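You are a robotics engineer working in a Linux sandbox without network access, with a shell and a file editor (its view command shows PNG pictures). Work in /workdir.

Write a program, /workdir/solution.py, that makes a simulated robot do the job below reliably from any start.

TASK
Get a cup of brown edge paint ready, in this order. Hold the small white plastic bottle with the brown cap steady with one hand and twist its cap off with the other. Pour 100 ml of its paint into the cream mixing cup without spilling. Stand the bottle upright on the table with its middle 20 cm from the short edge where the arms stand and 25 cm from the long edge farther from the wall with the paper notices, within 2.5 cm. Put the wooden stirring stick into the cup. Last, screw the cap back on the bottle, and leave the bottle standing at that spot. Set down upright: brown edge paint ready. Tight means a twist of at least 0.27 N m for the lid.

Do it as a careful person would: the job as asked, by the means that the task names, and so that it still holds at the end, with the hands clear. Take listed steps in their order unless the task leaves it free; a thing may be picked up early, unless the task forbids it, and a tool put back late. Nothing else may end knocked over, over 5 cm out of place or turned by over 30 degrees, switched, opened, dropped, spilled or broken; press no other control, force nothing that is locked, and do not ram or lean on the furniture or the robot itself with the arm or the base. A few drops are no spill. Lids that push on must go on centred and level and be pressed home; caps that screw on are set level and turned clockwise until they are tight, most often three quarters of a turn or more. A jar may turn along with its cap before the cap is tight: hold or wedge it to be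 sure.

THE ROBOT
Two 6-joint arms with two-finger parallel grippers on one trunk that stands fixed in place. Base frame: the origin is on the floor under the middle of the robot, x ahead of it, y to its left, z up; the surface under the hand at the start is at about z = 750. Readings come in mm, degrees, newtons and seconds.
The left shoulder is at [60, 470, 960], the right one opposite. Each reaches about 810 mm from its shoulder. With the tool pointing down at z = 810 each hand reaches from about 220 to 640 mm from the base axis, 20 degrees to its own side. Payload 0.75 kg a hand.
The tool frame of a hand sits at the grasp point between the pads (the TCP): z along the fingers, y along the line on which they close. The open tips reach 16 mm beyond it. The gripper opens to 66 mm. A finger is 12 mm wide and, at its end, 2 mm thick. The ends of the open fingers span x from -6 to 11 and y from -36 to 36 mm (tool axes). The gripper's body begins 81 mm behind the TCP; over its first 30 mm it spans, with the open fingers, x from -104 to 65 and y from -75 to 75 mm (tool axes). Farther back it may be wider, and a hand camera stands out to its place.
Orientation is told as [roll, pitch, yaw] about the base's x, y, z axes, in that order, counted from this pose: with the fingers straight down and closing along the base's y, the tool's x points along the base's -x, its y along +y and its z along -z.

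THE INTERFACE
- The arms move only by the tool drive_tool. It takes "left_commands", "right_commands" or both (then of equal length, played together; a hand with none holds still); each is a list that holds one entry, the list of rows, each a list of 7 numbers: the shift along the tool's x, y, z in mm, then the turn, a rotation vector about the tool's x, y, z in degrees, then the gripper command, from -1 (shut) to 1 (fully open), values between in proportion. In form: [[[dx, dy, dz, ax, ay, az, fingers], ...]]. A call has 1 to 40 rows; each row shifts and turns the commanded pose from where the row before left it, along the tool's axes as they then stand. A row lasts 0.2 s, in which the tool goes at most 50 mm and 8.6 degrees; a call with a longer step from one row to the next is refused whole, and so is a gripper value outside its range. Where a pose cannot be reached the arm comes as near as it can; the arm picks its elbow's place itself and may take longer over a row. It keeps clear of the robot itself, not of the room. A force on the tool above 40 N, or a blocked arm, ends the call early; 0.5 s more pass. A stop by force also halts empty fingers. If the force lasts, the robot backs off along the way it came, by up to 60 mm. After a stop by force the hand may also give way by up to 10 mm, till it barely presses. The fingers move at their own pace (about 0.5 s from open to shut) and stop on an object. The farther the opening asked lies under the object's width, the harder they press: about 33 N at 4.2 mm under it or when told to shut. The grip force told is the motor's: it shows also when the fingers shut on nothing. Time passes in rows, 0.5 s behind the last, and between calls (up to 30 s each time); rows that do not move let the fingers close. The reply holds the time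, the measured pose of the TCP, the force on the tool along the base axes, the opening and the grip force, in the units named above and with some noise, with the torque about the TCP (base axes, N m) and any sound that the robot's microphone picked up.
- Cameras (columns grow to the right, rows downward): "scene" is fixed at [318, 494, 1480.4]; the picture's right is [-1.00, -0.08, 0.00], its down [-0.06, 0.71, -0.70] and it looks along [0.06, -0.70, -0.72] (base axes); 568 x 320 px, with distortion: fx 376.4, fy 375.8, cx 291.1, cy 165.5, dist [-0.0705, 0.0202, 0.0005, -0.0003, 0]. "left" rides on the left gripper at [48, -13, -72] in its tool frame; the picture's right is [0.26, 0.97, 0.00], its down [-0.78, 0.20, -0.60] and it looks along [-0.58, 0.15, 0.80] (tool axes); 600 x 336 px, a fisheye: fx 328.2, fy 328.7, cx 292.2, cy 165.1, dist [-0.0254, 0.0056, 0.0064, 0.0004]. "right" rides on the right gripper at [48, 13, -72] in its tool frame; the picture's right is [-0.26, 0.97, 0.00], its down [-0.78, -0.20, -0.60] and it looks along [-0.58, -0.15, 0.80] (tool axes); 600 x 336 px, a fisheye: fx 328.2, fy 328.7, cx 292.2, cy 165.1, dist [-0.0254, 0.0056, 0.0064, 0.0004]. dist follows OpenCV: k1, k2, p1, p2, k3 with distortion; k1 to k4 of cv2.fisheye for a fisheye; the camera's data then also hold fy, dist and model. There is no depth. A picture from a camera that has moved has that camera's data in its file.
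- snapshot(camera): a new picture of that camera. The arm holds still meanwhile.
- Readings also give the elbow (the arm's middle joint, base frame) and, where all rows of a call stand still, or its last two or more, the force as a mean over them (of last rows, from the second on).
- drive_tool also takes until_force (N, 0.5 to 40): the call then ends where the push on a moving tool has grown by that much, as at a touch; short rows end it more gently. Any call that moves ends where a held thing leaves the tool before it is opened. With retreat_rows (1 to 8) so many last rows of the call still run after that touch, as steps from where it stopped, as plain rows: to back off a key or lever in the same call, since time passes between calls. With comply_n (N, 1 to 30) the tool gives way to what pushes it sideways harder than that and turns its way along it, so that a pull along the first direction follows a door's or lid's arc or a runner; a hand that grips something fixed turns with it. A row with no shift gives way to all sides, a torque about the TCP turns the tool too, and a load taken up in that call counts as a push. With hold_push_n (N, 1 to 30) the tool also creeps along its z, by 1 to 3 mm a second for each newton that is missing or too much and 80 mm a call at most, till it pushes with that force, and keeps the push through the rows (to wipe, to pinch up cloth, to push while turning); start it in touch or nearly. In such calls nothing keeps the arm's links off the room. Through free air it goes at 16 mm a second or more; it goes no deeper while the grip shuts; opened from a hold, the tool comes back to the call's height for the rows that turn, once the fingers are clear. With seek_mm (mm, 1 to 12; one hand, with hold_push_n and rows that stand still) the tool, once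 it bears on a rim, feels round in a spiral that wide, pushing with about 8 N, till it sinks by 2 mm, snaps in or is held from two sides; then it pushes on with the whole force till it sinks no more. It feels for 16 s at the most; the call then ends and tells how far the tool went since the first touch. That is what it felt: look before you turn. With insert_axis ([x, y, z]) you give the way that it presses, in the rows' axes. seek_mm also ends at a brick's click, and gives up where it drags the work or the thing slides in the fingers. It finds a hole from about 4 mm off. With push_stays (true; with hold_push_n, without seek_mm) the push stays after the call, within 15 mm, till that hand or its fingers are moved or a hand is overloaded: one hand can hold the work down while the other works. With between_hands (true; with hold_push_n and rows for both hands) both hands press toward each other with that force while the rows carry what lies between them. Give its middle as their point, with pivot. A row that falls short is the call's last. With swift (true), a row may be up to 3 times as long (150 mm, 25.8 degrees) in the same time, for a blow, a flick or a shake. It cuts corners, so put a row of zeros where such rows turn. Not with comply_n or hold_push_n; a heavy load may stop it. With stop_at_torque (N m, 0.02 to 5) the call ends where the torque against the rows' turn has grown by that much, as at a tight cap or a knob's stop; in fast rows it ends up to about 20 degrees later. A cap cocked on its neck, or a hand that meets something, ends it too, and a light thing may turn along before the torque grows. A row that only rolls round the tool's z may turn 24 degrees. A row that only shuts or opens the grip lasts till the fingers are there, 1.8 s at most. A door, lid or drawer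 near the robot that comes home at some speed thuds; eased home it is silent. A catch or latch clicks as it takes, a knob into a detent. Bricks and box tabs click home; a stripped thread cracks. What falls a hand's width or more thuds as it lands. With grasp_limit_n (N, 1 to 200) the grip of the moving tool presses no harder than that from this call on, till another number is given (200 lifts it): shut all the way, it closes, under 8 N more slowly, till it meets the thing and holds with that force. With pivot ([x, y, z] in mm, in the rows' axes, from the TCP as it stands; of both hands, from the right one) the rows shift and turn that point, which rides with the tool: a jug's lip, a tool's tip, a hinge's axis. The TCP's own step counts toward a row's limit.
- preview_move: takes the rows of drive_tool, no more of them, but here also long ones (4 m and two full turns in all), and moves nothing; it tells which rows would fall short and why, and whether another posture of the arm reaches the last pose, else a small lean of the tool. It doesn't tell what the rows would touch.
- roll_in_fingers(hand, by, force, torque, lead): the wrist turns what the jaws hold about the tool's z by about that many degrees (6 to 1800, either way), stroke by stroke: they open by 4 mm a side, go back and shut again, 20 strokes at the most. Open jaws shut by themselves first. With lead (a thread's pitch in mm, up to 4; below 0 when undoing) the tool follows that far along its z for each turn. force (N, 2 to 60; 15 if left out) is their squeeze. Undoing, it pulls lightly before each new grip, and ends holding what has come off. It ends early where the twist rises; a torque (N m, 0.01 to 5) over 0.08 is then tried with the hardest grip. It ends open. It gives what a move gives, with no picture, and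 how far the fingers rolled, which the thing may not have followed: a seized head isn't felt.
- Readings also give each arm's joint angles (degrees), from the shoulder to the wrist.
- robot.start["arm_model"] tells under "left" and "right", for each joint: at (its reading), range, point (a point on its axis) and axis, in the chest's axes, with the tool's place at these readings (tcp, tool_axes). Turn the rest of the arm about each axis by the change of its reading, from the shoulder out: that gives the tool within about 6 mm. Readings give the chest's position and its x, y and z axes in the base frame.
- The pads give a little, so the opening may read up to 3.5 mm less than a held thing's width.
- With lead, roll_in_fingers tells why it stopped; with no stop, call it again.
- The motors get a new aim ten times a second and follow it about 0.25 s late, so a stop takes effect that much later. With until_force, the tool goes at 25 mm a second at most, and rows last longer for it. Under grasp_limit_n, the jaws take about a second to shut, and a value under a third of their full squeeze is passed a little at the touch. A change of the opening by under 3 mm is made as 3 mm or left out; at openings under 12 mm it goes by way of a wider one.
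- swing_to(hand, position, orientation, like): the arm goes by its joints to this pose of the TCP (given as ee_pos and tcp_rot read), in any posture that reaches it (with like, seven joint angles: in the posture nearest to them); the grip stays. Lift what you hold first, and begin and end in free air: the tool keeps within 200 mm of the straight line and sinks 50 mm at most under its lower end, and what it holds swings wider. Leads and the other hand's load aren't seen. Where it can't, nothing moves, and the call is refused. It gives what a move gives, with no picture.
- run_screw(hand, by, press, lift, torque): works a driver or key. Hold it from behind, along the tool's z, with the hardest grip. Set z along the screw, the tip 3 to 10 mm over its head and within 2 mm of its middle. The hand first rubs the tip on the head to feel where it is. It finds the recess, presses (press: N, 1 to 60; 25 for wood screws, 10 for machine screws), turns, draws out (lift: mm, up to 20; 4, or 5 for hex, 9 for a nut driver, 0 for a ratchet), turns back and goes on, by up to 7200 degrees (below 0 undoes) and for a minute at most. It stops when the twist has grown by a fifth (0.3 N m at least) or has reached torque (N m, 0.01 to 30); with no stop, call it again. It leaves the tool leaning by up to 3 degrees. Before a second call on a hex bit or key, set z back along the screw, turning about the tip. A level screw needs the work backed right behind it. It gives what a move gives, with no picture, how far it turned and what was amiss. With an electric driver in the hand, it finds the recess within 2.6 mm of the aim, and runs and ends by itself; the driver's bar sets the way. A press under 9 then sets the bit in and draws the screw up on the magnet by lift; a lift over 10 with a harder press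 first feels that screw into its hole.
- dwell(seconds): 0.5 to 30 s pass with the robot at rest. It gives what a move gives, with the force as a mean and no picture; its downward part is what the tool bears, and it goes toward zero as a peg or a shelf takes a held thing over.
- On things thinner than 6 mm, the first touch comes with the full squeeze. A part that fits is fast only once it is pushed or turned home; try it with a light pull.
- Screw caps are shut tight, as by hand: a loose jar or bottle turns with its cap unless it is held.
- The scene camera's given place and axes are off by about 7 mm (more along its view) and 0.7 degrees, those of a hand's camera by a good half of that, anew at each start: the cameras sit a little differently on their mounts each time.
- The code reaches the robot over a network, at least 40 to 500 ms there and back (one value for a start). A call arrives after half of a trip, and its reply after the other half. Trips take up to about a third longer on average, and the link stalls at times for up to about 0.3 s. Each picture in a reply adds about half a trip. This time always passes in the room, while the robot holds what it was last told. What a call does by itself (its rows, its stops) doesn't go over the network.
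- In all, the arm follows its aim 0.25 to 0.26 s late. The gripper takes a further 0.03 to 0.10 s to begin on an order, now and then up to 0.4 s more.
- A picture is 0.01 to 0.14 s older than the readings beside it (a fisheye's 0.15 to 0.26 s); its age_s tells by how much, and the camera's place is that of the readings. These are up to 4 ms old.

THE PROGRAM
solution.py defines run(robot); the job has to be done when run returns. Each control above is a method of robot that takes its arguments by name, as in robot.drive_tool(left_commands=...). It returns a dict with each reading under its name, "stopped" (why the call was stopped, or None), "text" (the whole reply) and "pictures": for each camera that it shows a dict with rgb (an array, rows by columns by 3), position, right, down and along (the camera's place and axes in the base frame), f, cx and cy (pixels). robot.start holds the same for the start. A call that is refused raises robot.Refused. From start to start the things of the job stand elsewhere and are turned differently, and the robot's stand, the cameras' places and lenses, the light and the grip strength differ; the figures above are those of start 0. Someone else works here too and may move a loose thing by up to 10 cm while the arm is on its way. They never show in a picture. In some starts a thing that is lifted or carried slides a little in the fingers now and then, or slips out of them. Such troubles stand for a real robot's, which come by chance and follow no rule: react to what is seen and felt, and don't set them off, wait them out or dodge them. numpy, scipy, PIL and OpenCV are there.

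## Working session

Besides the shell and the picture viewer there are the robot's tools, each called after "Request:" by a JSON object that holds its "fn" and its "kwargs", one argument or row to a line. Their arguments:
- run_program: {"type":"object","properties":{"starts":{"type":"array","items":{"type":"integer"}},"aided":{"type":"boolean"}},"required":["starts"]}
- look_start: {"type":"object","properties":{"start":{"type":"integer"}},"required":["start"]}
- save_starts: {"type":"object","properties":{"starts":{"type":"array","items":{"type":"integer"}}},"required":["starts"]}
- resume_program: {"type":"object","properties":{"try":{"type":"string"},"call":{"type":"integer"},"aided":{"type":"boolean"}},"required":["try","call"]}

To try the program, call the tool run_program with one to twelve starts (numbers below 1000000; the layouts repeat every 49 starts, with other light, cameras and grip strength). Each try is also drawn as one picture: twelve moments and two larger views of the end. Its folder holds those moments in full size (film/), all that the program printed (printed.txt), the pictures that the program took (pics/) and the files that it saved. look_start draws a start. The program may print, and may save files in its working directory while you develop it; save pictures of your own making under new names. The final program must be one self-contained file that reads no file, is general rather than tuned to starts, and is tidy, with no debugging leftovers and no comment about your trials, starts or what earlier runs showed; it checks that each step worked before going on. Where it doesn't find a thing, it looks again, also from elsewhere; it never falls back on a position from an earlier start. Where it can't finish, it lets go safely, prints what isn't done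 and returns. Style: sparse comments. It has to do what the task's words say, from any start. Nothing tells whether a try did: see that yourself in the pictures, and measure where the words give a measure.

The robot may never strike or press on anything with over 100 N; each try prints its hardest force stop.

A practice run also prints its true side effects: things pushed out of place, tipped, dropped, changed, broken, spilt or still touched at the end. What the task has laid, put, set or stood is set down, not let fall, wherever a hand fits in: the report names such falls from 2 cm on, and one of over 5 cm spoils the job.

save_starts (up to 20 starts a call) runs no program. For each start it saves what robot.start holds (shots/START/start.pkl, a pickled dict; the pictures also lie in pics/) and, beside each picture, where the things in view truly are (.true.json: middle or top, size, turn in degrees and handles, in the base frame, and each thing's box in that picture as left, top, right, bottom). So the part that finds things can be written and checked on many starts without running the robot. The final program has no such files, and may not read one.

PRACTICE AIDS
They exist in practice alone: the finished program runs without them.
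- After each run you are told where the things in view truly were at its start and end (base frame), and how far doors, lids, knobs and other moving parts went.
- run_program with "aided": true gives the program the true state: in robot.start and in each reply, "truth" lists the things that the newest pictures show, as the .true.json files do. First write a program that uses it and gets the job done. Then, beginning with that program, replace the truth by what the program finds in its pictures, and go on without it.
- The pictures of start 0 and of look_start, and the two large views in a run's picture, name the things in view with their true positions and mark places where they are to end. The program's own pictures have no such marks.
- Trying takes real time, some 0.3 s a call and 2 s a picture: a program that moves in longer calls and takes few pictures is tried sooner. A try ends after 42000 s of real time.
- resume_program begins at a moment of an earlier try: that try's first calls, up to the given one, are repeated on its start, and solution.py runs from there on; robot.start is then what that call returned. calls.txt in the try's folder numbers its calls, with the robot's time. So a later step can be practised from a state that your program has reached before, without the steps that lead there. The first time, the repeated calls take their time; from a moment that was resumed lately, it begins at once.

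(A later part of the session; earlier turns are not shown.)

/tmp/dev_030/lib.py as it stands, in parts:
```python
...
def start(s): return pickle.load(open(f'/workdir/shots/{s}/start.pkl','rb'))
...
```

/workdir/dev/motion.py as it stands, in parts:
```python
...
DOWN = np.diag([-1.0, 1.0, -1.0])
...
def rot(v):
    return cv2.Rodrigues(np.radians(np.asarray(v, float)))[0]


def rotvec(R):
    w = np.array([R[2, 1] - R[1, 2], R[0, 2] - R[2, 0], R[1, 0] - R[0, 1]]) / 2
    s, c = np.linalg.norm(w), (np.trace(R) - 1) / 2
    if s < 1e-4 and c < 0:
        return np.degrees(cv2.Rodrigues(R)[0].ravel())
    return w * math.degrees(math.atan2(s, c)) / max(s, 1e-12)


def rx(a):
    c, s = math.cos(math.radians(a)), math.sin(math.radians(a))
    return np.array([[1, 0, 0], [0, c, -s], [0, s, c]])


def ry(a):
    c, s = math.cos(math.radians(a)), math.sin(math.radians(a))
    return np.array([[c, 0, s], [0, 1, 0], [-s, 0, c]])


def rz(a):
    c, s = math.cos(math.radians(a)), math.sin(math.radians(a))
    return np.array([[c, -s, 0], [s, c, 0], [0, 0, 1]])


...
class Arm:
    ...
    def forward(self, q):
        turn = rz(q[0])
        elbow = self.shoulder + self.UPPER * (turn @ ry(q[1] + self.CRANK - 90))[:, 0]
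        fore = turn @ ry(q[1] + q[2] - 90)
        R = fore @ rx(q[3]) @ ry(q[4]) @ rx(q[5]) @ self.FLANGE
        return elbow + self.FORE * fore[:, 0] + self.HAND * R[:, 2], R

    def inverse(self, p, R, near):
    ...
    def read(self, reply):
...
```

```bash
cd /workdir; cat > dev/q33.py <<'EOF'
import pickle,glob,sys,numpy as np
exec(open('/workdir/dev/motion.py').read())
np.set_printoptions(precision=2,suppress=True,linewidth=220)
def note(*a): pass
class R0: pass
out={}
for f in sorted(glob.glob('/workdir/runs/0[3-6]*/log.pkl')):
    log=pickle.load(open(f,'rb'))
    if 'left_ee_pos' not in log[0][2] or log[0][2].get('clock',0)>1: continue
    r=R0(); r.start=log[0][2]
    for name in('left','right'):
        a=Arm(r,name); cmd=a.forward(a.q); data=[]
        for n in sorted(log)[1:]:
            kind,k,o=log[n]
            if name+'_ee_pos' not in o: continue
            before=a.q.copy(); a.read(o)
            if kind=='swing_to' and k['hand']==name:
                ro,pi,ya=k['orientation']; cmd=np.array(k['position']),rz(ya)@ry(pi)@rx(ro)@DOWN
                if o['stopped']: cmd=a.forward(a.q)
            if kind=='drive_tool' and name+'_commands' in k:
                p,R=cmd; qs=[]
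                for row in k[name+'_commands'][0]:
                    p=p+R@row[:3]; R=R@rot(row[3:6]); qs.append((p,R))
                cmd=p,R
                if o['stopped']: cmd=a.forward(a.q); continue
                if len(qs)<7 or len(qs)==40: continue
                qc=a.inverse(*cmd,a.q); q4=a.inverse(*qs[-5],qc)
                mv=qc-q4
                if a.p[2]>850 and np.abs(a.q-qc).max()<6: data.append((mv,a.q-qc))
        if len(data)<5: continue
        mv,lag=map(np.array,zip(*data))
        lo=[np.median(lag[mv[:,j]>1.5,j]) if (mv[:,j]>1.5).any() else np.nan for j in range(6)]
        hi=[np.median(lag[mv[:,j]<-1.5,j]) if (mv[:,j]<-1.5).any() else np.nan for j in range(6)]
        print(f.split('/')[-2].ljust(16),name[0],len(data),np.array(lo),np.array(hi),np.array(hi)-lo)
EOF
python dev/q33.py
```

```text
030_start10036   l 18 [-0.13 -0.6  -0.32 -0.02 -0.16 -0.18] [0.17 1.67 0.09 0.25 0.43 0.08] [0.29 2.27 0.41 0.27 0.58 0.26]
030_start10036   r 11 [-0.09 -0.51 -0.35  0.8  -0.36 -1.07] [-0.64  0.18  0.49  0.22  0.35  0.3 ] [-0.56  0.69  0.84 -0.58  0.72  1.37]
030_start1041    l 15 [ 0.67 -0.51 -0.26 -0.43 -0.27 -0.06] [0.14 0.98 0.42 0.09 0.23 0.36] [-0.52  1.5   0.68  0.52  0.49  0.42]
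030_start1041    r 5 [-0.23 -0.96 -0.27 -0.54 -0.03   nan] [-0.54  0.     nan -0.1   0.29  0.3 ] [-0.31  0.96   nan  0.44  0.33   nan]
030_start2042    l 37 [-0.   -0.87  0.04 -0.39 -0.15 -0.23] [ 0.26  1.75  0.51  0.03  0.17 -0.06] [0.27 2.62 0.46 0.43 0.32 0.17]
030_start2042    r 37 [-0.34 -0.4  -0.32  0.24 -0.84 -0.67] [-0.07  0.58  0.62  0.4   0.19 -0.13] [0.27 0.98 0.94 0.17 1.02 0.53]
030_start3058    l 21 [ 0.18 -0.74 -0.49 -0.11 -0.48 -0.15] [ 0.13  1.34  0.62 -0.47  0.52  0.66] [-0.05  2.07  1.11 -0.36  0.99  0.81]
030_start3058    r 27 [ 0.08 -0.35 -0.39  0.1  -0.18 -0.37] [-0.16  0.32  0.2   0.4   0.17 -0.15] [-0.24  0.67  0.59  0.3   0.35  0.22]
030_start4007    l 19 [-0.07 -0.37 -0.78 -0.1  -0.31 -0.35] [ 0.08  1.89 -0.09  0.17  0.57  0.07] [0.15 2.25 0.69 0.27 0.89 0.42]
030_start4007    r 19 [-0.24 -0.18 -0.27  0.   -0.62 -0.43] [-0.23  0.13 -0.03  0.58  0.41  0.13] [0.01 0.31 0.24 0.58 1.03 0.56]
030_start5019    l 27 [ 0.01 -0.76 -0.2   0.23 -0.63 -0.45] [ 0.23  1.45  0.74  0.18  0.31 -0.01] [ 0.23  2.22  0.94 -0.05  0.94  0.44]
030_start5019    r 28 [-0.16 -0.36 -0.41 -0.27 -0.3  -0.18] [ 0.09  0.55  0.35  0.19  0.31 -0.19] [ 0.25  0.91  0.76  0.46  0.62 -0.02]
030_start6073    l 18 [-0.18 -0.24 -0.31 -0.45  0.26 -0.3 ] [ 0.14  2.05  0.11 -0.    0.29  0.12] [0.32 2.3  0.42 0.45 0.03 0.42]
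030_start6073    r 21 [ 0.1  -0.51 -0.27 -0.13 -0.44 -0.67] [-0.78  0.3   0.33  0.43  0.48  0.28] [-0.88  0.81  0.6   0.56  0.91  0.95]
030_start7011    l 24 [-0.09 -0.69 -0.55 -0.23 -0.29 -0.22] [0.21 1.85 0.58 0.02 0.22 0.25] [0.3  2.54 1.12 0.24 0.51 0.47]
030_start7011    r 21 [-0.08 -0.88 -0.38 -0.34 -0.31 -0.53] [-0.73  0.43  0.82 -0.13  0.21  0.08] [-0.65  1.31  1.2   0.22  0.52  0.61]
030_start8029    l 8 [ 0.28 -0.64  0.   -0.28 -0.02  0.07] [0.22 0.78 0.6   nan 0.46 0.16] [-0.06  1.42  0.6    nan  0.48  0.09]
030_start8029    r 21 [-0.11 -0.45 -0.36 -0.31 -0.31 -0.55] [-0.48  0.56  0.36  1.05  0.2   0.21] [-0.36  1.01  0.72  1.36  0.51  0.76]
030_start9056    l 21 [-0.12 -0.74 -0.3   0.08 -0.16 -0.22] [ 0.06  1.39 -0.79  0.49  0.5   0.  ] [ 0.19  2.13 -0.48  0.42  0.66  0.23]
030_start9056    r 12 [-0.1  -0.84 -0.51  0.09 -0.29 -0.03] [-0.33 -0.2   0.39  0.65  0.12 -0.11] [-0.23  0.64  0.9   0.57  0.41 -0.07]
032_start4909    l 24 [-0.4   0.18 -0.23  0.06 -0.19 -0.14] [0.21 2.64 0.99 0.   0.44 0.02] [ 0.61  2.46  1.22 -0.06  0.63  0.16]
032_start4909    r 24 [-0.03 -0.28 -0.43 -0.46 -0.12 -0.61] [-0.01  0.37  0.29  0.31  0.37 -0.12] [0.02 0.65 0.72 0.77 0.49 0.49]
032_start4912    l 23 [-0.2   0.16 -0.17 -0.24 -0.13 -0.1 ] [0.14 1.49 0.97 0.09 0.31 0.16] [0.34 1.33 1.14 0.33 0.44 0.26]
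032_start4912    r 22 [-0.13 -0.16 -0.15 -0.51 -0.06 -0.55] [0.19 0.72 0.4  0.13 0.33 0.43] [0.32 0.87 0.55 0.64 0.39 0.98]
032_start4915    l 29 [-0.19  0.21 -0.09 -0.08 -0.14 -0.26] [ 0.16  2.28  0.76 -0.1   0.43  0.33] [ 0.35  2.07  0.85 -0.03  0.57  0.59]
032_start4915    r 21 [-0.07 -0.48 -0.38  0.   -0.16 -0.16] [-0.67  0.08  0.46  0.04  0.41  0.23] [-0.6   0.55  0.85  0.04  0.57  0.39]
032_start4925    l 23 [-0.22 -0.85 -0.16 -0.34 -0.34 -0.27] [0.1  1.9  0.73 0.12 0.2  0.28] [0.33 2.75 0.9  0.46 0.54 0.55]
032_start4925    r 22 [-0.28 -0.03 -0.1  -0.31 -0.28 -0.31] [ 0.13  0.95  0.63  0.24  0.34 -0.09] [0.4  0.98 0.74 0.55 0.62 0.22]
032_start4928    l 18 [-0.09  0.13 -0.25 -0.01 -0.4  -0.17] [ 0.21  1.76  0.91 -0.11  0.51  0.35] [ 0.3   1.64  1.17 -0.1   0.91  0.52]
032_start4928    r 36 [-0.24 -0.66 -0.24 -0.04 -0.4  -0.3 ] [-0.58  0.25  0.75  0.16  0.17  0.41] [-0.34  0.91  0.99  0.2   0.57  0.71]
032_start4933    l 26 [-0.06 -0.41 -0.28 -0.5  -0.1  -0.33] [0.29 2.07 0.76 0.25 0.39 0.21] [0.35 2.48 1.03 0.74 0.5  0.53]
032_start4933    r 27 [-0.12 -0.13 -0.44 -0.65 -0.22 -0.25] [-0.06  0.44  0.4  -0.01  0.26  0.12] [0.06 0.57 0.83 0.64 0.48 0.37]
032_start4936    l 20 [-0.04 -0.01 -0.22 -0.29 -0.47 -0.12] [0.15 0.86 0.77 0.14 0.48 0.2 ] [0.19 0.87 0.98 0.42 0.94 0.32]
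032_start4936    r 15 [-0.38 -0.14 -0.04 -1.39 -0.31 -0.12] [0.13 0.96 0.42 0.15 0.45 0.5 ] [0.51 1.1  0.46 1.53 0.77 0.62]
032_start4944    l 24 [ 0.    0.06 -0.21 -0.1  -0.16 -0.22] [ 0.2   2.54  1.1  -0.25  0.34  0.21] [ 0.2   2.48  1.31 -0.15  0.5   0.43]
032_start4944    r 20 [-0.12 -0.54 -0.23 -0.24 -0.23 -0.38] [-0.3   0.57  0.39  0.01  0.27 -0.16] [-0.17  1.11  0.62  0.24  0.5   0.22]
034_start9805    l 26 [-0.19  0.31 -0.21 -0.14 -0.19 -0.51] [0.15 1.9  0.81 0.31 0.38 0.39] [0.34 1.59 1.02 0.45 0.57 0.9 ]
034_start9805    r 33 [-0.24 -0.39 -0.37 -0.13  0.01 -0.52] [-0.58  0.54  0.44  0.6   0.33 -0.26] [-0.34  0.93  0.81  0.72  0.32  0.26]
034_start9806    l 25 [-0.12 -0.01 -0.29 -0.67 -0.2  -0.11] [0.24 2.17 0.41 0.17 0.42 0.18] [0.36 2.18 0.7  0.84 0.62 0.29]
034_start9806    r 28 [-0.11 -0.36 -0.16 -0.3  -0.35 -0.41] [-0.16  0.92  1.    0.43  0.04  0.14] [-0.05  1.27  1.17  0.73  0.39  0.56]
034_start9808    l 18 [ 0.06 -0.05 -0.26 -0.03 -0.56 -0.22] [ 0.09  1.36 -0.03 -0.05  0.44  0.46] [ 0.03  1.41  0.23 -0.03  1.    0.68]
034_start9808    r 20 [  nan -0.55 -0.02  0.3  -0.31 -0.27] [-0.92  0.16  0.53  0.25  0.18 -0.49] [  nan  0.71  0.54 -0.04  0.5  -0.21]
034_start9809    l 27 [ 0.07 -0.22 -0.25 -0.32 -0.15 -0.16] [0.13 1.39 0.57 0.04 0.55 0.45] [0.06 1.61 0.82 0.36 0.7  0.6 ]
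034_start9809    r 21 [-0.06 -0.25 -0.64 -0.2  -0.08 -0.58] [-0.08  0.49  0.27 -0.02  0.35  0.01] [-0.02  0.75  0.9   0.18  0.43  0.6 ]
034_start9810    l 21 [-0.28  0.05 -0.28  0.1  -0.12 -0.25] [0.11 2.   1.46 0.43 0.29 0.06] [0.4  1.95 1.74 0.34 0.41 0.32]
034_start9810    r 22 [-0.25 -0.09 -0.08 -0.07 -0.27 -0.15] [0.25 0.38 0.52 0.24 0.25 0.55] [0.5  0.47 0.61 0.31 0.52 0.7 ]
034_start9811    l 27 [-0.16  0.34 -0.23 -0.17 -0.26 -0.04] [0.19 2.36 0.65 0.27 0.35 0.35] [0.34 2.02 0.88 0.45 0.61 0.38]
034_start9811    r 21 [-0.51 -0.43 -0.44 -0.76 -0.3  -0.47] [-0.14  0.51  0.74  0.14  0.31 -0.24] [0.37 0.94 1.18 0.9  0.61 0.23]
034_start9814    l 25 [-0.27 -0.49 -0.15 -0.09 -0.32 -0.52] [0.22 1.38 0.6  0.41 0.38 0.49] [0.49 1.87 0.74 0.5  0.7  1.01]
034_start9814    r 20 [-0.38 -0.5  -0.42  0.15  0.15 -0.67] [-0.59  0.3   0.24  0.58  0.45 -0.09] [-0.21  0.81  0.65  0.43  0.31  0.58]
034_start9816    l 20 [-0.25  0.12 -0.13 -0.09 -0.4   0.11] [ 0.17  1.42  0.85 -0.26  0.64  0.94] [ 0.42  1.3   0.98 -0.17  1.04  0.83]
034_start9816    r 24 [-0.15 -0.37 -0.2  -0.13 -0.42 -0.45] [-0.15  0.89  0.98  0.19  0.35  0.23] [0.   1.26 1.17 0.32 0.78 0.68]
034_start9818    l 27 [-0.17  0.45 -0.09 -0.15 -0.25 -0.18] [0.22 2.   0.43 0.   0.57 0.44] [0.4  1.55 0.53 0.15 0.82 0.62]
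034_start9818    r 20 [-0.17 -0.26 -0.51 -0.29 -0.2  -0.42] [0.12 0.21 0.1  0.2  0.25 0.24] [0.29 0.47 0.62 0.49 0.45 0.66]
034_start9822    l 27 [-0.13  0.17 -0.08 -0.12 -0.26 -0.3 ] [0.13 2.79 0.92 0.14 0.46 0.14] [0.26 2.62 1.   0.27 0.72 0.44]
034_start9822    r 21 [ 0.09 -0.22 -0.6  -0.14 -0.14 -0.55] [-0.39  0.74  0.35  0.28  0.3   0.1 ] [-0.48  0.97  0.95  0.42  0.43  0.65]
036_start19601   l 28 [-0.22  0.04 -0.18 -0.17 -0.14 -0.17] [ 0.18  1.68  0.33 -0.    0.48  0.26] [0.4  1.65 0.51 0.17 0.61 0.44]
036_start19601   r 23 [-0.24  0.28 -0.12 -0.04 -0.27 -0.65] [ 0.05  1.11  0.48  0.24  0.05 -1.16] [ 0.3   0.83  0.6   0.28  0.32 -0.51]
036_start19626   l 23 [-0.18 -0.17 -0.32 -0.06 -0.12 -0.27] [0.07 2.12 0.63 0.29 0.55 0.06] [0.26 2.29 0.95 0.35 0.67 0.33]
036_start19626   r 24 [-0.08 -0.36 -0.45  0.11 -0.28 -0.49] [0.1  0.84 0.67 0.42 0.3  0.15] [0.18 1.2  1.12 0.32 0.58 0.64]
036_start19627   l 25 [-0.22 -0.08 -0.06 -0.3  -0.17  0.03] [0.07 2.02 0.63 0.03 0.45 0.11] [0.29 2.1  0.69 0.33 0.62 0.09]
036_start19627   r 20 [-0.09 -0.55 -0.41 -0.11 -0.43 -0.91] [-0.18  0.5   0.8  -0.    0.3  -0.3 ] [-0.09  1.05  1.2   0.1   0.73  0.61]
036_start19629   l 24 [-0.13  0.25 -0.16 -0.23 -0.11 -0.18] [0.15 1.72 0.22 0.33 0.47 0.39] [0.28 1.48 0.38 0.56 0.57 0.57]
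036_start19629   r 18 [-0.12 -0.46 -0.37 -0.31 -0.25 -0.38] [-0.55  0.35  0.44  0.23  0.37 -0.12] [-0.44  0.81  0.81  0.54  0.62  0.25]
039_start19632   l 8 [-0.33  0.07  0.06 -0.29  0.04 -0.09] [ 0.18  1.53 -0.05  0.19  0.   -0.29] [ 0.52  1.46 -0.11  0.48 -0.03 -0.2 ]
039_start19632   r 10 [-0.29 -0.35 -0.3  -0.79 -0.21 -0.61] [0.13 0.91 0.89 0.65 0.24 0.17] [0.42 1.25 1.19 1.44 0.46 0.79]
045_start19632   l 11 [ 0.82 -0.65 -0.43 -0.31 -0.17 -0.11] [ 0.18  0.19 -0.36 -0.23  0.53  0.44] [-0.64  0.84  0.07  0.09  0.7   0.55]
045_start19632   r 9 [-0.28 -0.26 -0.15 -0.67 -0.24 -0.07] [0.12 0.38 0.6  0.55 0.31 0.16] [0.4  0.64 0.75 1.22 0.54 0.23]
049_start24513   l 23 [-0.1   0.07 -0.15 -0.17 -0.29 -0.2 ] [ 0.18  1.03  0.76 -0.02  0.34  0.16] [0.29 0.96 0.9  0.14 0.64 0.36]
049_start24513   r 29 [-0.33 -0.62 -0.18  0.28 -0.28 -1.1 ] [-0.5   0.27  0.71  0.4   0.18 -0.23] [-0.17  0.9   0.89  0.12  0.45  0.88]
049_start24515   l 26 [-0.11 -0.27 -0.18 -0.22 -0.3  -0.63] [0.19 1.5  0.53 0.05 0.41 0.36] [0.3  1.77 0.71 0.27 0.71 0.98]
049_start24515   r 25 [ 0.1  -0.71 -0.3  -0.31 -0.41 -0.24] [ 0.11  0.14  0.71 -0.    0.3  -0.01] [0.02 0.85 1.01 0.31 0.71 0.23]
049_start24536   l 28 [-0.37  0.31 -0.39 -0.52 -0.3  -0.19] [0.28 2.22 0.61 0.2  0.57 0.31] [0.65 1.9  1.01 0.72 0.87 0.49]
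049_start24536   r 34 [-0.04 -0.17 -0.28 -0.02 -0.46 -0.51] [-0.38  0.61  0.31  0.23  0.28  0.09] [-0.34  0.78  0.59  0.25  0.74  0.6 ]
049_start24548   l 28 [-0.06 -0.28 -0.13 -0.12 -0.41 -0.19] [0.18 1.59 0.9  0.27 0.42 0.13] [0.24 1.87 1.03 0.39 0.83 0.32]
049_start24548   r 33 [-0.31  0.04 -0.18 -0.52 -0.23 -0.46] [0.15 1.17 0.89 0.25 0.44 0.31] [0.47 1.14 1.07 0.77 0.67 0.77]
052_start34324   l 14 [-0.25 -0.29 -0.03 -0.11 -0.63 -0.33] [0.05 2.91 0.37 0.   0.43 0.18] [0.3  3.2  0.41 0.11 1.06 0.51]
052_start34324   r 25 [-0.36 -0.68 -0.07   nan -0.39 -0.43] [-1.86  0.4   0.86  0.55  0.28 -0.31] [-1.51  1.08  0.93   nan  0.68  0.13]
056_start24536   l 28 [-0.2  -0.41 -0.17 -0.5  -0.49 -0.39] [0.23 1.16 0.43 0.39 0.48 0.18] [0.43 1.57 0.6  0.88 0.97 0.57]
056_start24536   r 25 [-0.17 -0.24 -0.43  0.15  0.03 -0.47] [-0.58  0.26  0.53  0.47  0.34  0.17] [-0.41  0.49  0.97  0.31  0.31  0.64]
056_start34324   l 27 [-0.39 -0.26 -0.21 -0.56 -0.31 -0.28] [ 0.08  1.49  0.94  0.23  0.25 -0.19] [0.47 1.75 1.15 0.79 0.56 0.1 ]
056_start34324   r 33 [-0.08 -0.29 -0.22  0.1  -0.38 -0.22] [-0.07  1.44  0.93  0.44  0.38  0.02] [0.01 1.72 1.15 0.34 0.76 0.23]
056_start4925    l 24 [-0.25  0.1  -0.07 -0.07 -0.49 -0.24] [ 0.07  0.98  0.83 -0.01  0.6   0.08] [0.32 0.88 0.9  0.06 1.09 0.32]
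056_start4925    r 25 [-0.   -0.26 -0.33  0.08 -0.43 -0.24] [0.42 0.67 0.17 0.31 0.27 0.54] [0.42 0.93 0.5  0.23 0.71 0.77]
056_start9814    l 22 [ 0.25 -0.13 -0.12 -0.16 -0.28 -0.2 ] [0.18 1.98 0.7  0.01 0.46 0.41] [-0.08  2.11  0.82  0.16  0.74  0.6 ]
056_start9814    r 20 [  nan -0.5  -0.25  0.07 -0.46 -0.32] [-0.28  0.29  0.48  0.57  0.21  0.03] [ nan 0.79 0.73 0.5  0.67 0.36]
060_start39220   l 7 [-0.13 -0.69 -0.31 -0.28 -0.15 -0.38] [ 0.13  0.3   0.49  0.15  0.6  -0.07] [0.27 0.99 0.8  0.43 0.75 0.3 ]
060_start39220   r 13 [ 0.39 -0.16  0.12 -1.38   nan -0.49] [ 1.52  2.52  1.11 -1.07 -0.19  0.63] [1.13 2.67 1.   0.31  nan 1.13]
```

```bash
cd /workdir; cat > dev/q34.py <<'EOF'
import pickle,glob,sys,numpy as np
exec(open('/workdir/dev/motion.py').read())
np.set_printoptions(precision=2,suppress=True,linewidth=220)
def note(*a): pass
class R0: pass
log=pickle.load(open(f'/workdir/runs/{sys.argv[1]}/log.pkl','rb')); name=sys.argv[2]; last=int(sys.argv[3])
r=R0(); r.start=log[0][2]
a=Arm(r,name); cmd=a.forward(a.q); print(r.start[name+'_ee_pos'],r.start[name+'_tcp_rot'],a.q)
for n in sorted(log)[1:]:
    kind,k,o=log[n]
    if n>last: break
    if name+'_ee_pos' not in o: continue
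    before=a.q.copy(); a.read(o)
    if kind=='swing_to' and k['hand']==name:
        ro,pi,ya=k['orientation']; cmd=np.array(k['position']),rz(ya)@ry(pi)@rx(ro)@DOWN
        print(n,'swing',a.q,a.q-a.inverse(*cmd,a.q))
    if kind=='drive_tool' and name+'_commands' in k:
        p,R=cmd; qs=[cmd]
        for row in k[name+'_commands'][0]:
            p=p+R@row[:3]; R=R@rot(row[3:6]); qs.append((p,R))
        cmd=p,R
        qc=a.inverse(*cmd,a.q); q4=a.inverse(*qs[max(-5,-len(qs))],qc)
        print(n,len(qs)-1,o['stopped'],a.q.round(),'mv',(qc-q4).round(1),'lag',a.q-qc,'dp',(a.p-p).round(1),rotvec(a.R@R.T).round(1),[x for x in o if 'reach' in x or 'short' in x])
        if o['stopped']: cmd=a.forward(a.q)
EOF
python dev/q34.py 060_start39220 right 60; python - <<'EOF'
import pickle
log=pickle.load(open('/workdir/runs/060_start39220/log.pkl','rb'))
for n in (1,2,3,4): print(n,log[n][0],log[n][2].get('text','')[:900])
EOF
```

```text
[317.0, -729.6, 1078.4] [1.5, 1.7, -0.1] [-45.21   2.68  83.23  -0.15  96.36 -45.1 ]
3 20 None [ 11. -41. 136.  -1.  80. -44.] mv [16.8 -0.8 15.7  0.  -5.   0. ] lag [ 0.86  0.35 -0.07 -1.03  0.04  1.22] dp [ 0.6 -0.9 -0.6] [-0.9  0.1 -0.3] []
17 22 None [ 13.  26. 114.  99.  66. -17.] mv [ 0.  14.1  0.   0.   0.  -0. ] lag [-0.05 -0.47  0.63 -0.99 -0.65  0.03] dp [-3.5 -1.6 -2.9] [-1.1  0.   0.3] []
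19 16 None [ 17.  25.  97.  84.  42. 107.] mv [ 0.8 -0.6 -3.9 -3.3 -5.5 27.8] lag [-0.12  2.19  0.7  -0.94 -0.41 -0.67] dp [ -1.3  -2.9 -28.3] [-2.1  1.9  0.3] []
21 27 None [ 23.  19.  95.  41.  53. -48.] mv [  0.8  -0.6  -0.1  -5.5   1.3 -19.8] lag [ 0.04  2.14  0.85 -1.19 -0.6   0.63] dp [ -1.7  -4.  -25.2] [-2.1  2.2 -0.4] []
23 18 None [ 60.  33.  62. -41.  80. -50.] mv [ 0.  11.2 -0.   0.   0.  -0. ] lag [ 0.41  0.38  0.91 -0.81 -0.01  0.47] dp [-2.2 -0.3 -7. ] [-1.2 -0.2  0.1] []
25 16 None [ 11. -42. 135.  -1.  80. -49.] mv [-12.9 -18.5  19.   10.3   0.2  -0. ] lag [ 1.52  0.42 -0.24 -1.38 -0.11  1.16] dp [1.7 0.  0.2] [-1.2 -0.2  0.5] []
28 1 None [ 11. -42. 135.  -1.  80. -49.] mv [0. 0. 0. 0. 0. 0.] lag [ 1.44  0.28 -0.   -1.32 -0.13  1.17] dp [ 0.8 -0.2 -0.7] [-1.2 -0.1  0.4] []
29 16 None [35. 38. 55. -0. 75.  2.] mv [  5.5  16.8 -17.5   0.   -0.9  11.3] lag [-0.08 -0.16  1.74 -1.11 -0.39 -0.32] dp [-1.3 -6.5 -8.6] [-1.7  0.3  0.3] []
31 7 None [36. 44. 48. -0. 75.  3.] mv [-0.   4.  -4.2  0.  -0.   0. ] lag [ 0.16 -0.23  1.77 -1.24 -0.51  0.02] dp [-2.1 -4.7 -7.9] [-1.6  0.1  0.2] []
32 1 None [36. 44. 48. -0. 75.  2.] mv [-0.5  0.1  0.   0.   0.4 -1. ] lag [ 0.39 -0.38  1.83 -1.1  -0.98  0.24] dp [-2.6 -1.5 -6.3] [-1.1 -0.2  0.2] []
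33 1 None [36. 45. 48. -0. 75.  3.] mv [ 0.   0.2 -0.   0.   0.   0.9] lag [ 0.37 -0.29  1.86 -1.03 -0.99  0.04] dp [-2.8 -1.5 -7.4] [-1.2 -0.1  0.4] []
34 1 None [35. 45. 48. -0. 75.  2.] mv [ 0.  -1.3  0.   0.  -0.  -0.7] lag [ 0.35  1.04  1.54 -1.15 -0.83  0.34] dp [ -2.4  -2.  -19.5] [-1.9  0.8  0. ] []
35 1 None [36. 45. 47. -0. 75.  2.] mv [ 0.3 -0.2 -0.   0.   0.  -0. ] lag [ 0.14  1.29  0.9  -1.15 -0.36  0.33] dp [ -0.6  -3.4 -18.6] [-1.9  0.9 -0.2] []
36 1 None [36. 45. 47. -0. 76.  2.] mv [ 0.  -0.2  0.   0.  -0.   0. ] lag [ 0.15  1.46  0.55 -1.15  0.04  0.33] dp [ -0.8  -3.4 -18.7] [-2.1  1.  -0.2] []
37 1 None [36. 45. 47. -1. 75.  2.] mv [-0.1  0.9  0.2 -0.9  0.2  0.2] lag [ 0.23  0.65  0.43 -0.87 -0.37  0.06] dp [-0.2 -0.7 -9.1] [-1.1  0.1  0.2] []
39 7 None [36. 53. 37. -0. 77.  2.] mv [ 0.   4.8 -6.1  0.7  0.9  0. ] lag [ 0.23  0.52  0.38 -1.23  0.    0.02] dp [-0.5 -2.5 -7.9] [-1.5  0.   0.2] []
40 1 None [36. 53. 38. -0. 77.  2.] mv [ 0.  -1.8  1.1  0.  -0.2  0. ] lag [ 0.22  2.26  0.02 -1.13  0.02  0.09] dp [ -1.1  -2.6 -24.6] [-2.2  1.2  0.1] []
41 1 None [36. 53. 38. -0. 77.  2.] mv [ 0.  -0.8 -0.8  0.   0.   0. ] lag [ 0.2   2.93  0.77 -1.14 -0.15  0.07] dp [ -2.8  -4.  -36.4] [-3.   2.2  0.1] []
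42 1 None [36. 53. 37. -0. 77.  2.] mv [ 0.  -0.4 -0.3  0.  -0.   0. ] lag [ 0.2   2.95  0.51 -1.06  0.19  0.04] dp [ -2.8  -3.8 -35.4] [-3.   2.4  0.1] []
43 1 None [36. 52. 38. -0. 77.  2.] mv [ 0.  -0.   0.9  0.  -0.   0. ] lag [ 0.22  2.66  0.03 -1.06  0.03  0.07] dp [ -1.2  -2.4 -29. ] [-2.4  1.6  0.1] []
44 1 None [36. 52. 37. -0. 77.  2.] mv [-0.   0.  -0.7  0.   0.   0. ] lag [ 0.2   2.71  0.5  -1.06  0.16  0.05] dp [ -2.6  -3.6 -32.6] [-2.8  2.1  0.1] []
45 1 None [36. 53. 37. -0. 77.  2.] mv [0. 0. 0. 0. 0. 0.] lag [ 0.2   2.77  0.31 -1.06  0.29  0.05] dp [ -2.5  -3.5 -32.2] [-2.8  2.1  0.1] []
46 1 None [36. 52. 38. -0. 77.  2.] mv [-0.   0.   0.7  0.  -0.   0. ] lag [ 0.22  2.57  0.24 -1.06 -0.1   0.07] dp [ -1.3  -2.5 -29.2] [-2.4  1.6  0.1] []
47 1 None [36. 52. 38. -1. 77.  2.] mv [-0.   1.1  0.  -0.8 -0.  -0.1] lag [ 0.24  1.46  0.61 -0.85 -0.09  0.05] dp [ -2.4  -2.1 -19.4] [-1.8  1.1  0.2] []
49 3 None [36. 52. 38. -1. 77.  2.] mv [ 0.   1.4 -1.   0.8  0.2  0. ] lag [ 0.22  0.11  1.08 -1.54 -0.36  0.01] dp [-0.4 -3.8 -7.5] [-1.7 -0.2  0.2] []
50 1 None [36. 53. 38. -0. 77.  2.] mv [ 0.   0.2 -0.3  0.   0.2  0.3] lag [ 0.23  0.03  1.18 -1.2  -0.44 -0.09] dp [-1.1 -2.7 -7.2] [-1.4 -0.1  0.3] []
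51 1 None [36. 53. 38. -0. 77.  2.] mv [0. 0. 0. 0. 0. 0.] lag [ 0.22  0.16  1.2  -1.19 -0.48 -0.1 ] dp [-1.1 -2.8 -8.6] [-1.5  0.   0.3] []
52 1 None [36. 53. 38. -0. 77.  2.] mv [0. 0. 0. 0. 0. 0.] lag [ 0.22  0.08  1.35 -1.22 -0.66  0.  ] dp [-0.9 -2.8 -8.6] [-1.4 -0.1  0.2] []
53 1 None [36. 53. 38. -0. 77.  2.] mv [0.  0.  0.  0.  0.1 0. ] lag [ 0.21  0.09  1.33 -1.21 -0.71 -0.01] dp [-0.7 -2.8 -8.5] [-1.4 -0.1  0.2] []
54 1 None [35. 53. 38. -0. 77.  2.] mv [ 0.2  0.  -0.   0.   0.  -0. ] lag [ 0.01  0.09  1.36 -1.13 -0.77  0.04] dp [ 0.5 -4.2 -8.6] [-1.3 -0.1 -0. ] []
55 1 None [36. 53. 38. -0. 77.  3.] mv [ 0.1  0.  -0.   0.   0.   0. ] lag [-0.05  0.08  1.38 -1.16 -0.78  0.16] dp [ 0.9 -4.9 -8.6] [-1.3 -0.1 -0.2] []
56 1 None [36. 53. 38. -0. 77.  2.] mv [ 0.1  0.   0.   0.   0.  -0.4] lag [-0.08  0.1   1.38 -1.12 -0.8   0.42] dp [ 1.1 -5.  -8.8] [-1.2 -0.  -0.5] []
57 1 None [36. 53. 38. -1. 76.  2.] mv [-0.2 -1.2  1.  -0.8 -0.6  0.3] lag [ 0.23  1.31  0.64 -0.86 -0.27  0.06] dp [ -1.8  -1.8 -17.8] [-1.7  0.9  0.2] []
59 3 None [36. 53. 38. -0. 76.  2.] mv [-0.2 -0.  -1.3  0.9  0.6  0. ] lag [ 0.34  1.34  1.76 -1.31 -0.91 -0.05] dp [ -2.7  -2.9 -24.5] [-2.3  1.   0.4] []
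60 1 None [36. 53. 38. -0. 77.  2.] mv [0.5 0.  0.  0.  0.2 0. ] lag [-0.03  1.39  1.65 -1.23 -1.    0.03] dp [ -0.   -5.6 -24.3] [-2.2  0.9 -0.1] []
1 snapshot taken
2 snapshot taken
3 drive_tool clock: 6.8
left_ee_pos: [275.3, 90.8, 1073.9]
left_tcp_rot: [0.6, 0.4, 0.0]
left_ft_force: [-2.2, 2.7, -2.5]
left_torque: [-0.23, -0.12, 0.03]
left_grip_width: 66.0
left_gripper_force: 0.1
left_joint angles: [60.4, 16.4, 0.0, 65.5, 0.1, 98.9, 60.3]
left_elbow: [129.9, 346.8, 1231.2]
right_ee_pos: [225.5, -441.9, 1003.6]
right_tcp_rot: [-5.1, -3.6, 55.2]
right_ft_force: [8.5, 0.0, 5.8]
right_torque: [-0.03, 0.43, 0.01]
right_grip_width: 66.0
right_gripper_force: 0.1
right_joint angles: [11.0, -41.2, 0.0, 135.5, -1.2, 79.5, -43.8]
right_elbow: [-90.0, -499.1, 1225.1]
right joints allow a turn about the tool's z of: [220.0, -130.0]
chest position: [0.0, 0.0, 960.0]
chest axes: [[1.0, 0.0, 0.0], [0.0, 1.0, 0.0], [0.0, 0.0, 1.0]]
4 drive_tool clock: 9.7
left_ee_pos: [411.8, 82.9, 988.3]
left_tcp_rot: [8.9, -18.8, -50.9]
left_ft_force: [3.2, -4.0, 7.0]
left_torque: [0.31, 0.37, 0.17]
left_grip_width: 66.0
left_gripper_force: 0.0
left_joint angles: [51.1, 20.8, 0.0, 77.7, -10.1, 63.1, 4.8]
left_elbow: [161.9, 344.2, 1219.0]
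right_ee_pos: [224.5, -441.0, 1002.8]
right_tcp_rot: [-5.1, -3.5, 55.4]
right_ft_force: [10.0, -0.5, 4.4]
right_torque: [0.04, 0.28, 0.05]
right_grip_width: 66.0
right_gripper_force: 0.1
right_joint angles: [11.5, -41.3, 0.0, 135.8, -1.2, 79.5, -43.7]
right_elbow: [-90.0, -499.7, 1224.8]
left joints allow a turn about the tool's z of: [180.0, -170.0]
chest position: [0.0, 0.0, 960.0]
chest axes: [[1.0, 0.0, 0.0], [0.0, 1.0, 0.0], [0.0, 0.0, 1.0]]
```

```bash
cd /workdir; cat > dev/q35.py <<'EOF'
import pickle,glob,sys,numpy as np
exec(open('/workdir/dev/motion.py').read())
np.set_printoptions(precision=2,suppress=True,linewidth=220)
def note(*a): pass
class R0: pass
D={}
st=[]
for f in sorted(glob.glob('/workdir/runs/0[3-6]*/log.pkl')):
    log=pickle.load(open(f,'rb'))
    if 'left_ee_pos' not in log[0][2] or log[0][2].get('clock',0)>1: continue
    r=R0(); r.start=log[0][2]
    st.append(r.start['left_tcp_rot']+r.start['right_tcp_rot'])
    for name in('left','right'):
        a=Arm(r,name); cmd=a.forward(a.q); exact=False
        for n in sorted(log)[1:]:
            kind,k,o=log[n]
            if name+'_ee_pos' not in o: continue
            before=a.q.copy(); a.read(o)
            if kind=='swing_to' and k['hand']==name:
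                ro,pi,ya=k['orientation']; cmd=np.array(k['position']),rz(ya)@ry(pi)@rx(ro)@DOWN; exact=not o['stopped']
            if kind=='drive_tool' and name+'_commands' in k:
                p,R=cmd; qs=[cmd]
                for row in k[name+'_commands'][0]:
                    p=p+R@row[:3]; R=R@rot(row[3:6]); qs.append((p,R))
                cmd=p,R
                if o['stopped'] or any('reach' in x for x in o): cmd=a.forward(a.q); exact=False; continue
                if len(qs)<7 or len(qs)==41 or not exact: continue
                qc=a.inverse(*cmd,a.q); q4=a.inverse(*qs[-5],qc)
                if a.p[2]>850 and np.abs(a.q-qc).max()<6: D.setdefault((name,bool(45<a.width<58 and o[name+'_gripper_force']>10)),[]).append((qc-q4,a.q-qc,a.q))
for key,data in D.items():
    mv,lag,q=map(np.array,zip(*data)); print(key,len(data))
    for s,t in((1,'lo'),(-1,'hi')):
        for pc in(3,25,50,75,97): print('  ',t,pc,np.array([np.percentile(lag[s*mv[:,j]>1.5,j],pc) if (s*mv[:,j]>1.5).any() else np.nan for j in range(6)]))
        print('   n',[(s*mv[:,j]>1.5).sum() for j in range(6)])
print(np.percentile(st,[0,5,50,95,100],axis=0))
EOF
python dev/q35.py
```

```text
('left', False) 454
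   lo 3 [-1.14 -0.34 -0.73 -1.73 -0.78 -0.98]
   lo 25 [-0.47  0.05 -0.32 -0.35 -0.46 -0.41]
   lo 50 [-0.26  0.18 -0.14 -0.13 -0.29 -0.17]
   lo 75 [-0.11  0.34  0.02  0.03 -0.09  0.1 ]
   lo 97 [0.3  0.58 0.24 0.48 0.26 0.78]
   n [np.int64(135), np.int64(155), np.int64(206), np.int64(127), np.int64(194), np.int64(85)]
   hi 3 [-0.13  0.54  0.11 -0.46 -0.12 -0.67]
   hi 25 [ 0.08  0.97  0.63 -0.07  0.24 -0.07]
   hi 50 [0.17 2.21 0.85 0.14 0.42 0.23]
   hi 75 [0.24 2.75 1.05 0.41 0.59 0.48]
   hi 97 [0.41 3.16 1.62 1.25 1.03 1.09]
   n [np.int64(102), np.int64(208), np.int64(69), np.int64(79), np.int64(130), np.int64(79)]
('left', True) 95
   lo 3 [-0.34  0.25 -0.29 -0.67 -0.08 -0.67]
   lo 25 [-0.22  0.39 -0.16 -0.35  0.07 -0.36]
   lo 50 [-0.17  0.51 -0.1  -0.06  0.25 -0.25]
   lo 75 [-0.11  0.69  0.05  0.16  0.27 -0.09]
   lo 97 [0.1  1.63 1.08 0.41 0.4  0.22]
   n [np.int64(32), np.int64(20), np.int64(15), np.int64(51), np.int64(7), np.int64(28)]
   hi 3 [-0.02  2.35  0.59 -0.47  0.17 -0.23]
   hi 25 [ 0.06  2.85  0.73 -0.06  0.42  0.15]
   hi 50 [0.09 3.02 0.88 0.16 0.6  0.31]
   hi 75 [0.1  3.14 0.99 0.33 0.77 0.46]
   hi 97 [0.2  3.23 1.11 0.54 1.03 0.8 ]
   n [np.int64(5), np.int64(16), np.int64(12), np.int64(28), np.int64(33), np.int64(57)]
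('right', False) 240
   lo 3 [-0.42 -1.13 -0.66 -1.41 -0.78 -0.99]
   lo 25 [-0.31 -0.05 -0.24 -0.48 -0.43 -0.64]
   lo 50 [-0.2   0.11 -0.1  -0.18 -0.31 -0.43]
   lo 75 [-0.13  0.29  0.07 -0.05 -0.1  -0.2 ]
   lo 97 [0.28 0.76 0.55 0.91 0.16 0.16]
   n [np.int64(14), np.int64(46), np.int64(71), np.int64(32), np.int64(71), np.int64(76)]
   hi 3 [-0.26  0.25  0.43 -0.26 -0.15 -0.3 ]
   hi 25 [0.07 0.9  0.63 0.02 0.14 0.09]
   hi 50 [0.18 1.21 1.   0.19 0.34 0.26]
   hi 75 [0.28 2.1  1.24 0.35 0.46 0.41]
   hi 97 [0.74 2.88 1.62 0.9  0.86 0.67]
   n [np.int64(46), np.int64(51), np.int64(36), np.int64(33), np.int64(53), np.int64(24)]
[[ 0.4   0.3  -0.2  -0.7   0.2  -0.1 ]
 [ 0.42  0.3  -0.1  -0.6   0.2   0.  ]
 [ 0.6   0.4  -0.1  -0.4   0.4   0.1 ]
 [ 0.8   0.5   0.   -0.2   0.6   0.1 ]
 [ 0.8   0.6   0.    1.5   1.7   0.2 ]]
```

```bash
cd /workdir; for r in 39202 39208 39223 39224; do echo == $r; cat runs/057_start$r/printed.txt; grep -n -i "stop" runs/057_start$r/calls.txt | grep -v -i torque | head -5; done; head -5 runs/057_start39208/calls.txt; ls runs/057_start39224/film
```

```text
== 39202
Not done: the cup holds about 0 ml instead of 100
== 39208
screw_cap: the bottle's mouth is not in sight
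screw_cap: the bottle's mouth is not in sight
screw_cap: the bottle's mouth is not in sight
screw_cap: the bottle's mouth is not in sight
Not done: screw the cap back on
Not done: leave the bottle at its spot
== 39223
pour: the inside of the cup is not in sight
pour: the inside of the cup is not in sight
Brown edge paint ready: 109 ml in the cup, the cap turned to 0.49 N m, the bottle 3 mm from its spot.
== 39224
Brown edge paint ready: 101 ml in the cup, the cap turned to 0.50 N m, the bottle 1 mm from its spot.
1 0.4 s snapshot
2 1.5 s snapshot
3 5.5 s drive_tool
4 9.0 s drive_tool
5 9.2 s snapshot
00_0s.png
01_29s.png
02_69s.png
03_97s.png
04_135s.png
05_192s.png
06_231s.png
07_324s.png
08_405s.png
09_459s.png
10_526s.png
11_607s.png
```

View /workdir/runs/057_start39224/film.png

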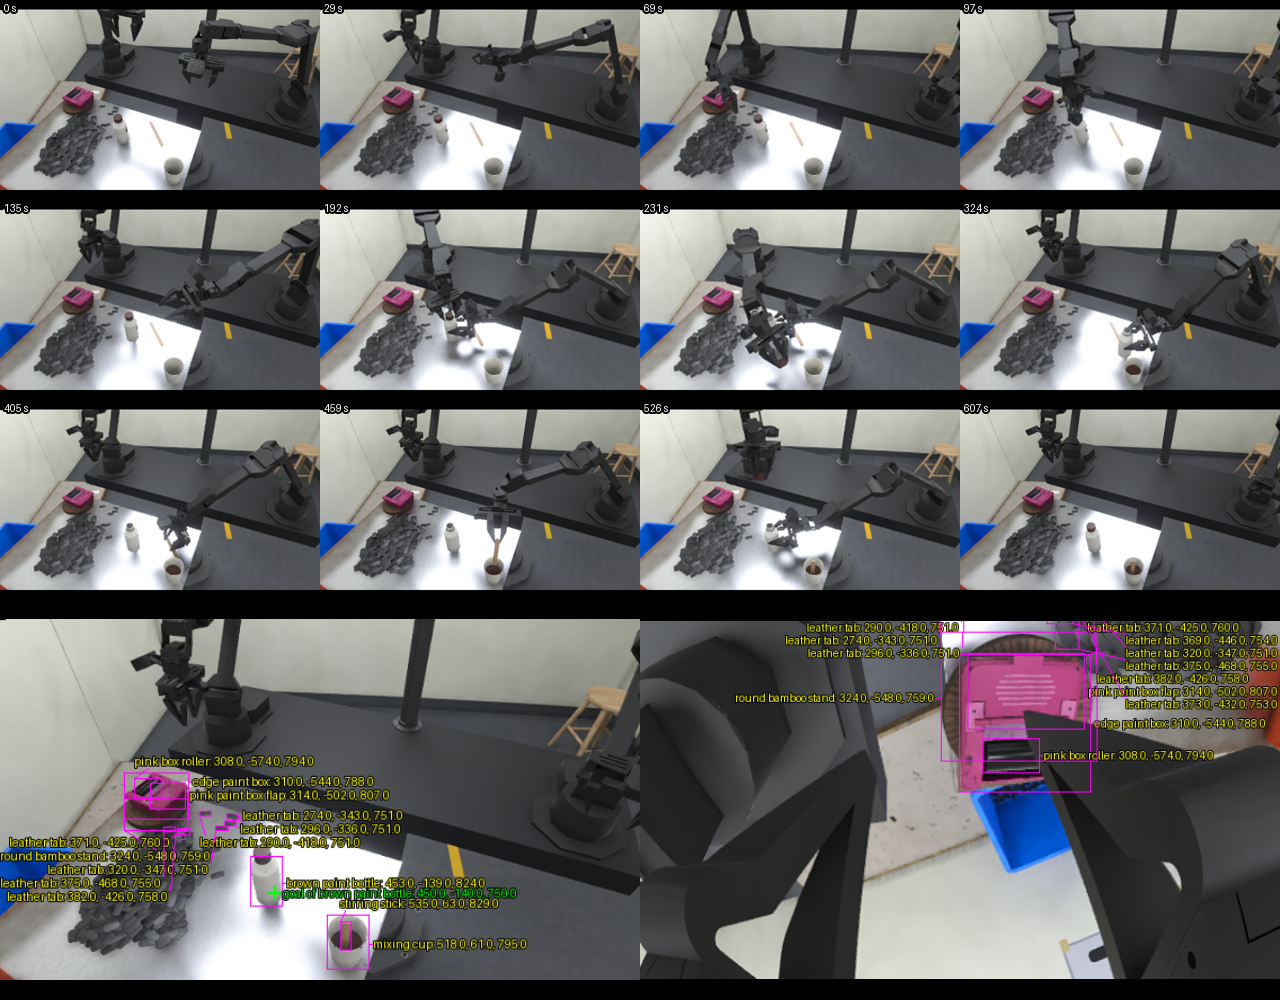

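```bash
cd /workdir; cat dev/pm.py; grep -c . runs/057_start39223/calls.txt; ls runs/057_start39223/pics | grep png | tr '\n' ' '; grep -n dwell runs/057_start39223/calls.txt; sed -n '/^def paint_level/,/^def find_corner/p' dev/shapes.py | head -80
```

```text
import sys,glob,cv2,numpy as np
d=glob.glob('/workdir/runs/*'+sys.argv[1])[-1]; ims=[]
for i in sys.argv[2:]:
    f=glob.glob(f'{d}/pics/{int(i):03d}_*.png')[-1]; im=cv2.resize(cv2.imread(f),(600,336)); cv2.putText(im,str(i),(4,16),0,.5,(255,0,0),2); ims.append(im)
while len(ims)%3: ims.append(ims[0]*0)
cv2.imwrite('/workdir/view/a.png',np.vstack([np.hstack(ims[i:i+3]) for i in range(0,len(ims),3)]))
424
000_left.png 000_right.png 000_scene.png 001_scene.png 002_scene.png 006_left.png 009_left.png 011_left.png 014_left.png 016_left.png 019_left.png 024_right.png 027_right.png 030_right.png 035_right.png 040_scene.png 047_left.png 048_scene.png 057_left.png 064_left.png 078_right.png 084_right.png 094_right.png 104_right.png 115_right.png 123_right.png 132_right.png 133_scene.png 136_right.png 139_left.png 141_left.png 144_right.png 146_left.png 154_right.png 156_left.png 159_right.png 165_scene.png 168_right.png 170_left.png 173_left.png 178_right.png 180_left.png 182_right.png 184_left.png 187_right.png 193_scene.png 196_right.png 198_left.png 201_left.png 205_right.png 207_left.png 213_right.png 215_left.png 219_right.png 221_right.png 223_right.png 225_right.png 227_right.png 229_right.png 231_right.png 233_right.png 235_right.png 237_right.png 239_right.png 242_right.png 244_right.png 246_right.png 248_right.png 250_right.png 252_right.png 254_right.png 256_right.png 258_right.png 260_right.png 262_right.png 264_right.png 266_right.png 268_right.png 270_right.png 273_right.png 275_right.png 277_right.png 279_right.png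 281_right.png 284_right.png 285_right.png 286_right.png 288_left.png 291_scene.png 293_left.png 300_left.png 305_scene.png 308_left.png 313_left.png 317_scene.png 320_left.png 329_left.png 342_scene.png 344_scene.png 353_left.png 354_right.png 360_left.png 361_scene.png 368_left.png 371_left.png 376_right.png 377_right.png 387_right.png 403_right.png 417_right.png 420_right.png 421_right.png 428_right.png 443_right.png 462_left.png 252:252 304.7 s dwell
def paint_level(view, rim, axis):
    """The height above the table at which the cup's far wall meets the paint, or None where that is not in sight."""
    lathe, levels = Lathe(rim, axis, view.eye), np.arange(CUP_FLOOR, 70, 0.25)
    spokes = lathe.spoke(np.radians(np.arange(110, 251, 4.0)))
    P = rim + (levels - CUP)[:, None, None] * axis + cup_radius(levels)[:, None, None] * spokes
    ray = view.eye - P
    through = P + ray * (((rim - P) @ axis) / (ray @ axis))[..., None] - rim
    seen = view.sees(P) & (np.linalg.norm(through, axis=-1) < 31.5)
    if seen[len(levels) // 2].sum() < 10:
        return None
    red = cv2.GaussianBlur(np.log((view.rgb[..., 0] + 20) / (view.rgb[..., 1] + 20)), (0, 0), 0.8)
    red -= np.median(view.sample(view.project(lathe.far_arc(33, -8, 30)[0]), red))
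    above, below = [view.sample(view.project(P + s * axis), 3 * red - view.grey) for s in (1.8, -1.8)]
    painted = np.clip(view.sample(view.project(P - 5 * axis), red) / 0.12, 0, 1)
    score = (np.clip(below - above, 0, 0.9) * painted * seen).sum(1) / np.maximum(seen.sum(1), 12)
    paint_level.last = score.max(), seen[score.argmax()].sum()  #D
    if score.max() < 0.12:
        return CUP_FLOOR
    weight = np.maximum(score - 0.6 * score.max(), 0) * (np.abs(levels - levels[score.argmax()]) < 4)
    return float(weight @ levels / weight.sum())
```

```bash
cd /workdir; python - <<'EOF'
import glob,cv2,numpy as np
d='runs/057_start39223'; ims=[]
for i in [159,187,219,239,248,254,258,262,266,268,270,273,275,277,279,281,284,286]:
    f=glob.glob(f'{d}/pics/{i:03d}_right.png')[-1]; im=cv2.imread(f)[:220,:300]; im=cv2.resize(im,None,fx=1,fy=1); cv2.putText(im,str(i),(4,16),0,.5,(255,0,0),2); ims.append(im)
cv2.imwrite('view/a.png',np.vstack([np.hstack(ims[i:i+6]) for i in range(0,len(ims),6)]))
EOF
sed -n 185,262p runs/057_start39223/calls.txt | tr '\n' ';'
```

```text
185 261.6 s snapshot;186 263.1 s drive_tool;187 263.2 s snapshot;188 264.4 s drive_tool;189 265.4 s drive_tool;190 265.5 s snapshot;191 266.9 s drive_tool;192 266.9 s snapshot;193 268.3 s drive_tool;194 268.4 s snapshot;195 269.7 s drive_tool;196 269.8 s snapshot;197 271.1 s drive_tool;198 271.2 s snapshot;199 272.8 s drive_tool;200 272.9 s snapshot;201 274.2 s drive_tool;202 274.3 s snapshot;203 275.7 s drive_tool;204 275.7 s snapshot;205 276.7 s drive_tool;206 276.8 s snapshot;207 277.7 s drive_tool;208 277.8 s snapshot;209 278.8 s drive_tool;210 278.8 s snapshot;211 279.8 s drive_tool;212 279.9 s snapshot;213 280.9 s drive_tool;214 280.9 s snapshot;215 281.9 s drive_tool;216 282.0 s snapshot;217 282.9 s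 drive_tool;218 283.0 s snapshot;219 284.0 s drive_tool;220 284.1 s snapshot;221 285.0 s drive_tool;222 285.1 s snapshot;223 286.1 s drive_tool;224 286.1 s snapshot;225 287.1 s drive_tool;226 287.2 s snapshot;227 288.1 s drive_tool;228 288.2 s snapshot;229 289.1 s drive_tool;230 289.2 s snapshot;231 290.1 s drive_tool;232 290.2 s snapshot;233 291.2 s drive_tool;234 291.2 s snapshot;235 292.2 s drive_tool;236 292.3 s snapshot;237 293.2 s drive_tool;238 293.3 s snapshot;239 294.2 s drive_tool;240 294.3 s snapshot;241 295.2 s drive_tool;242 295.3 s snapshot;243 296.3 s drive_tool;244 296.3 s snapshot;245 297.3 s drive_tool;246 297.4 s snapshot;247 298.3 s drive_tool;248 298.4 s snapshot;249 299.3 s drive_tool;250 299.4 s snapshot;251 301.1 s drive_tool;252 304.7 s dwell;253 304.8 s snapshot;254 305.1 s snapshot;255 305.3 s snapshot;256 310.2 s drive_tool;257 310.3 s snapshot;258 317.6 s drive_tool;259 317.7 s snapshot;260 321.1 s drive_tool;261 321.2 s snapshot;262 322.9 s drive_tool;
```

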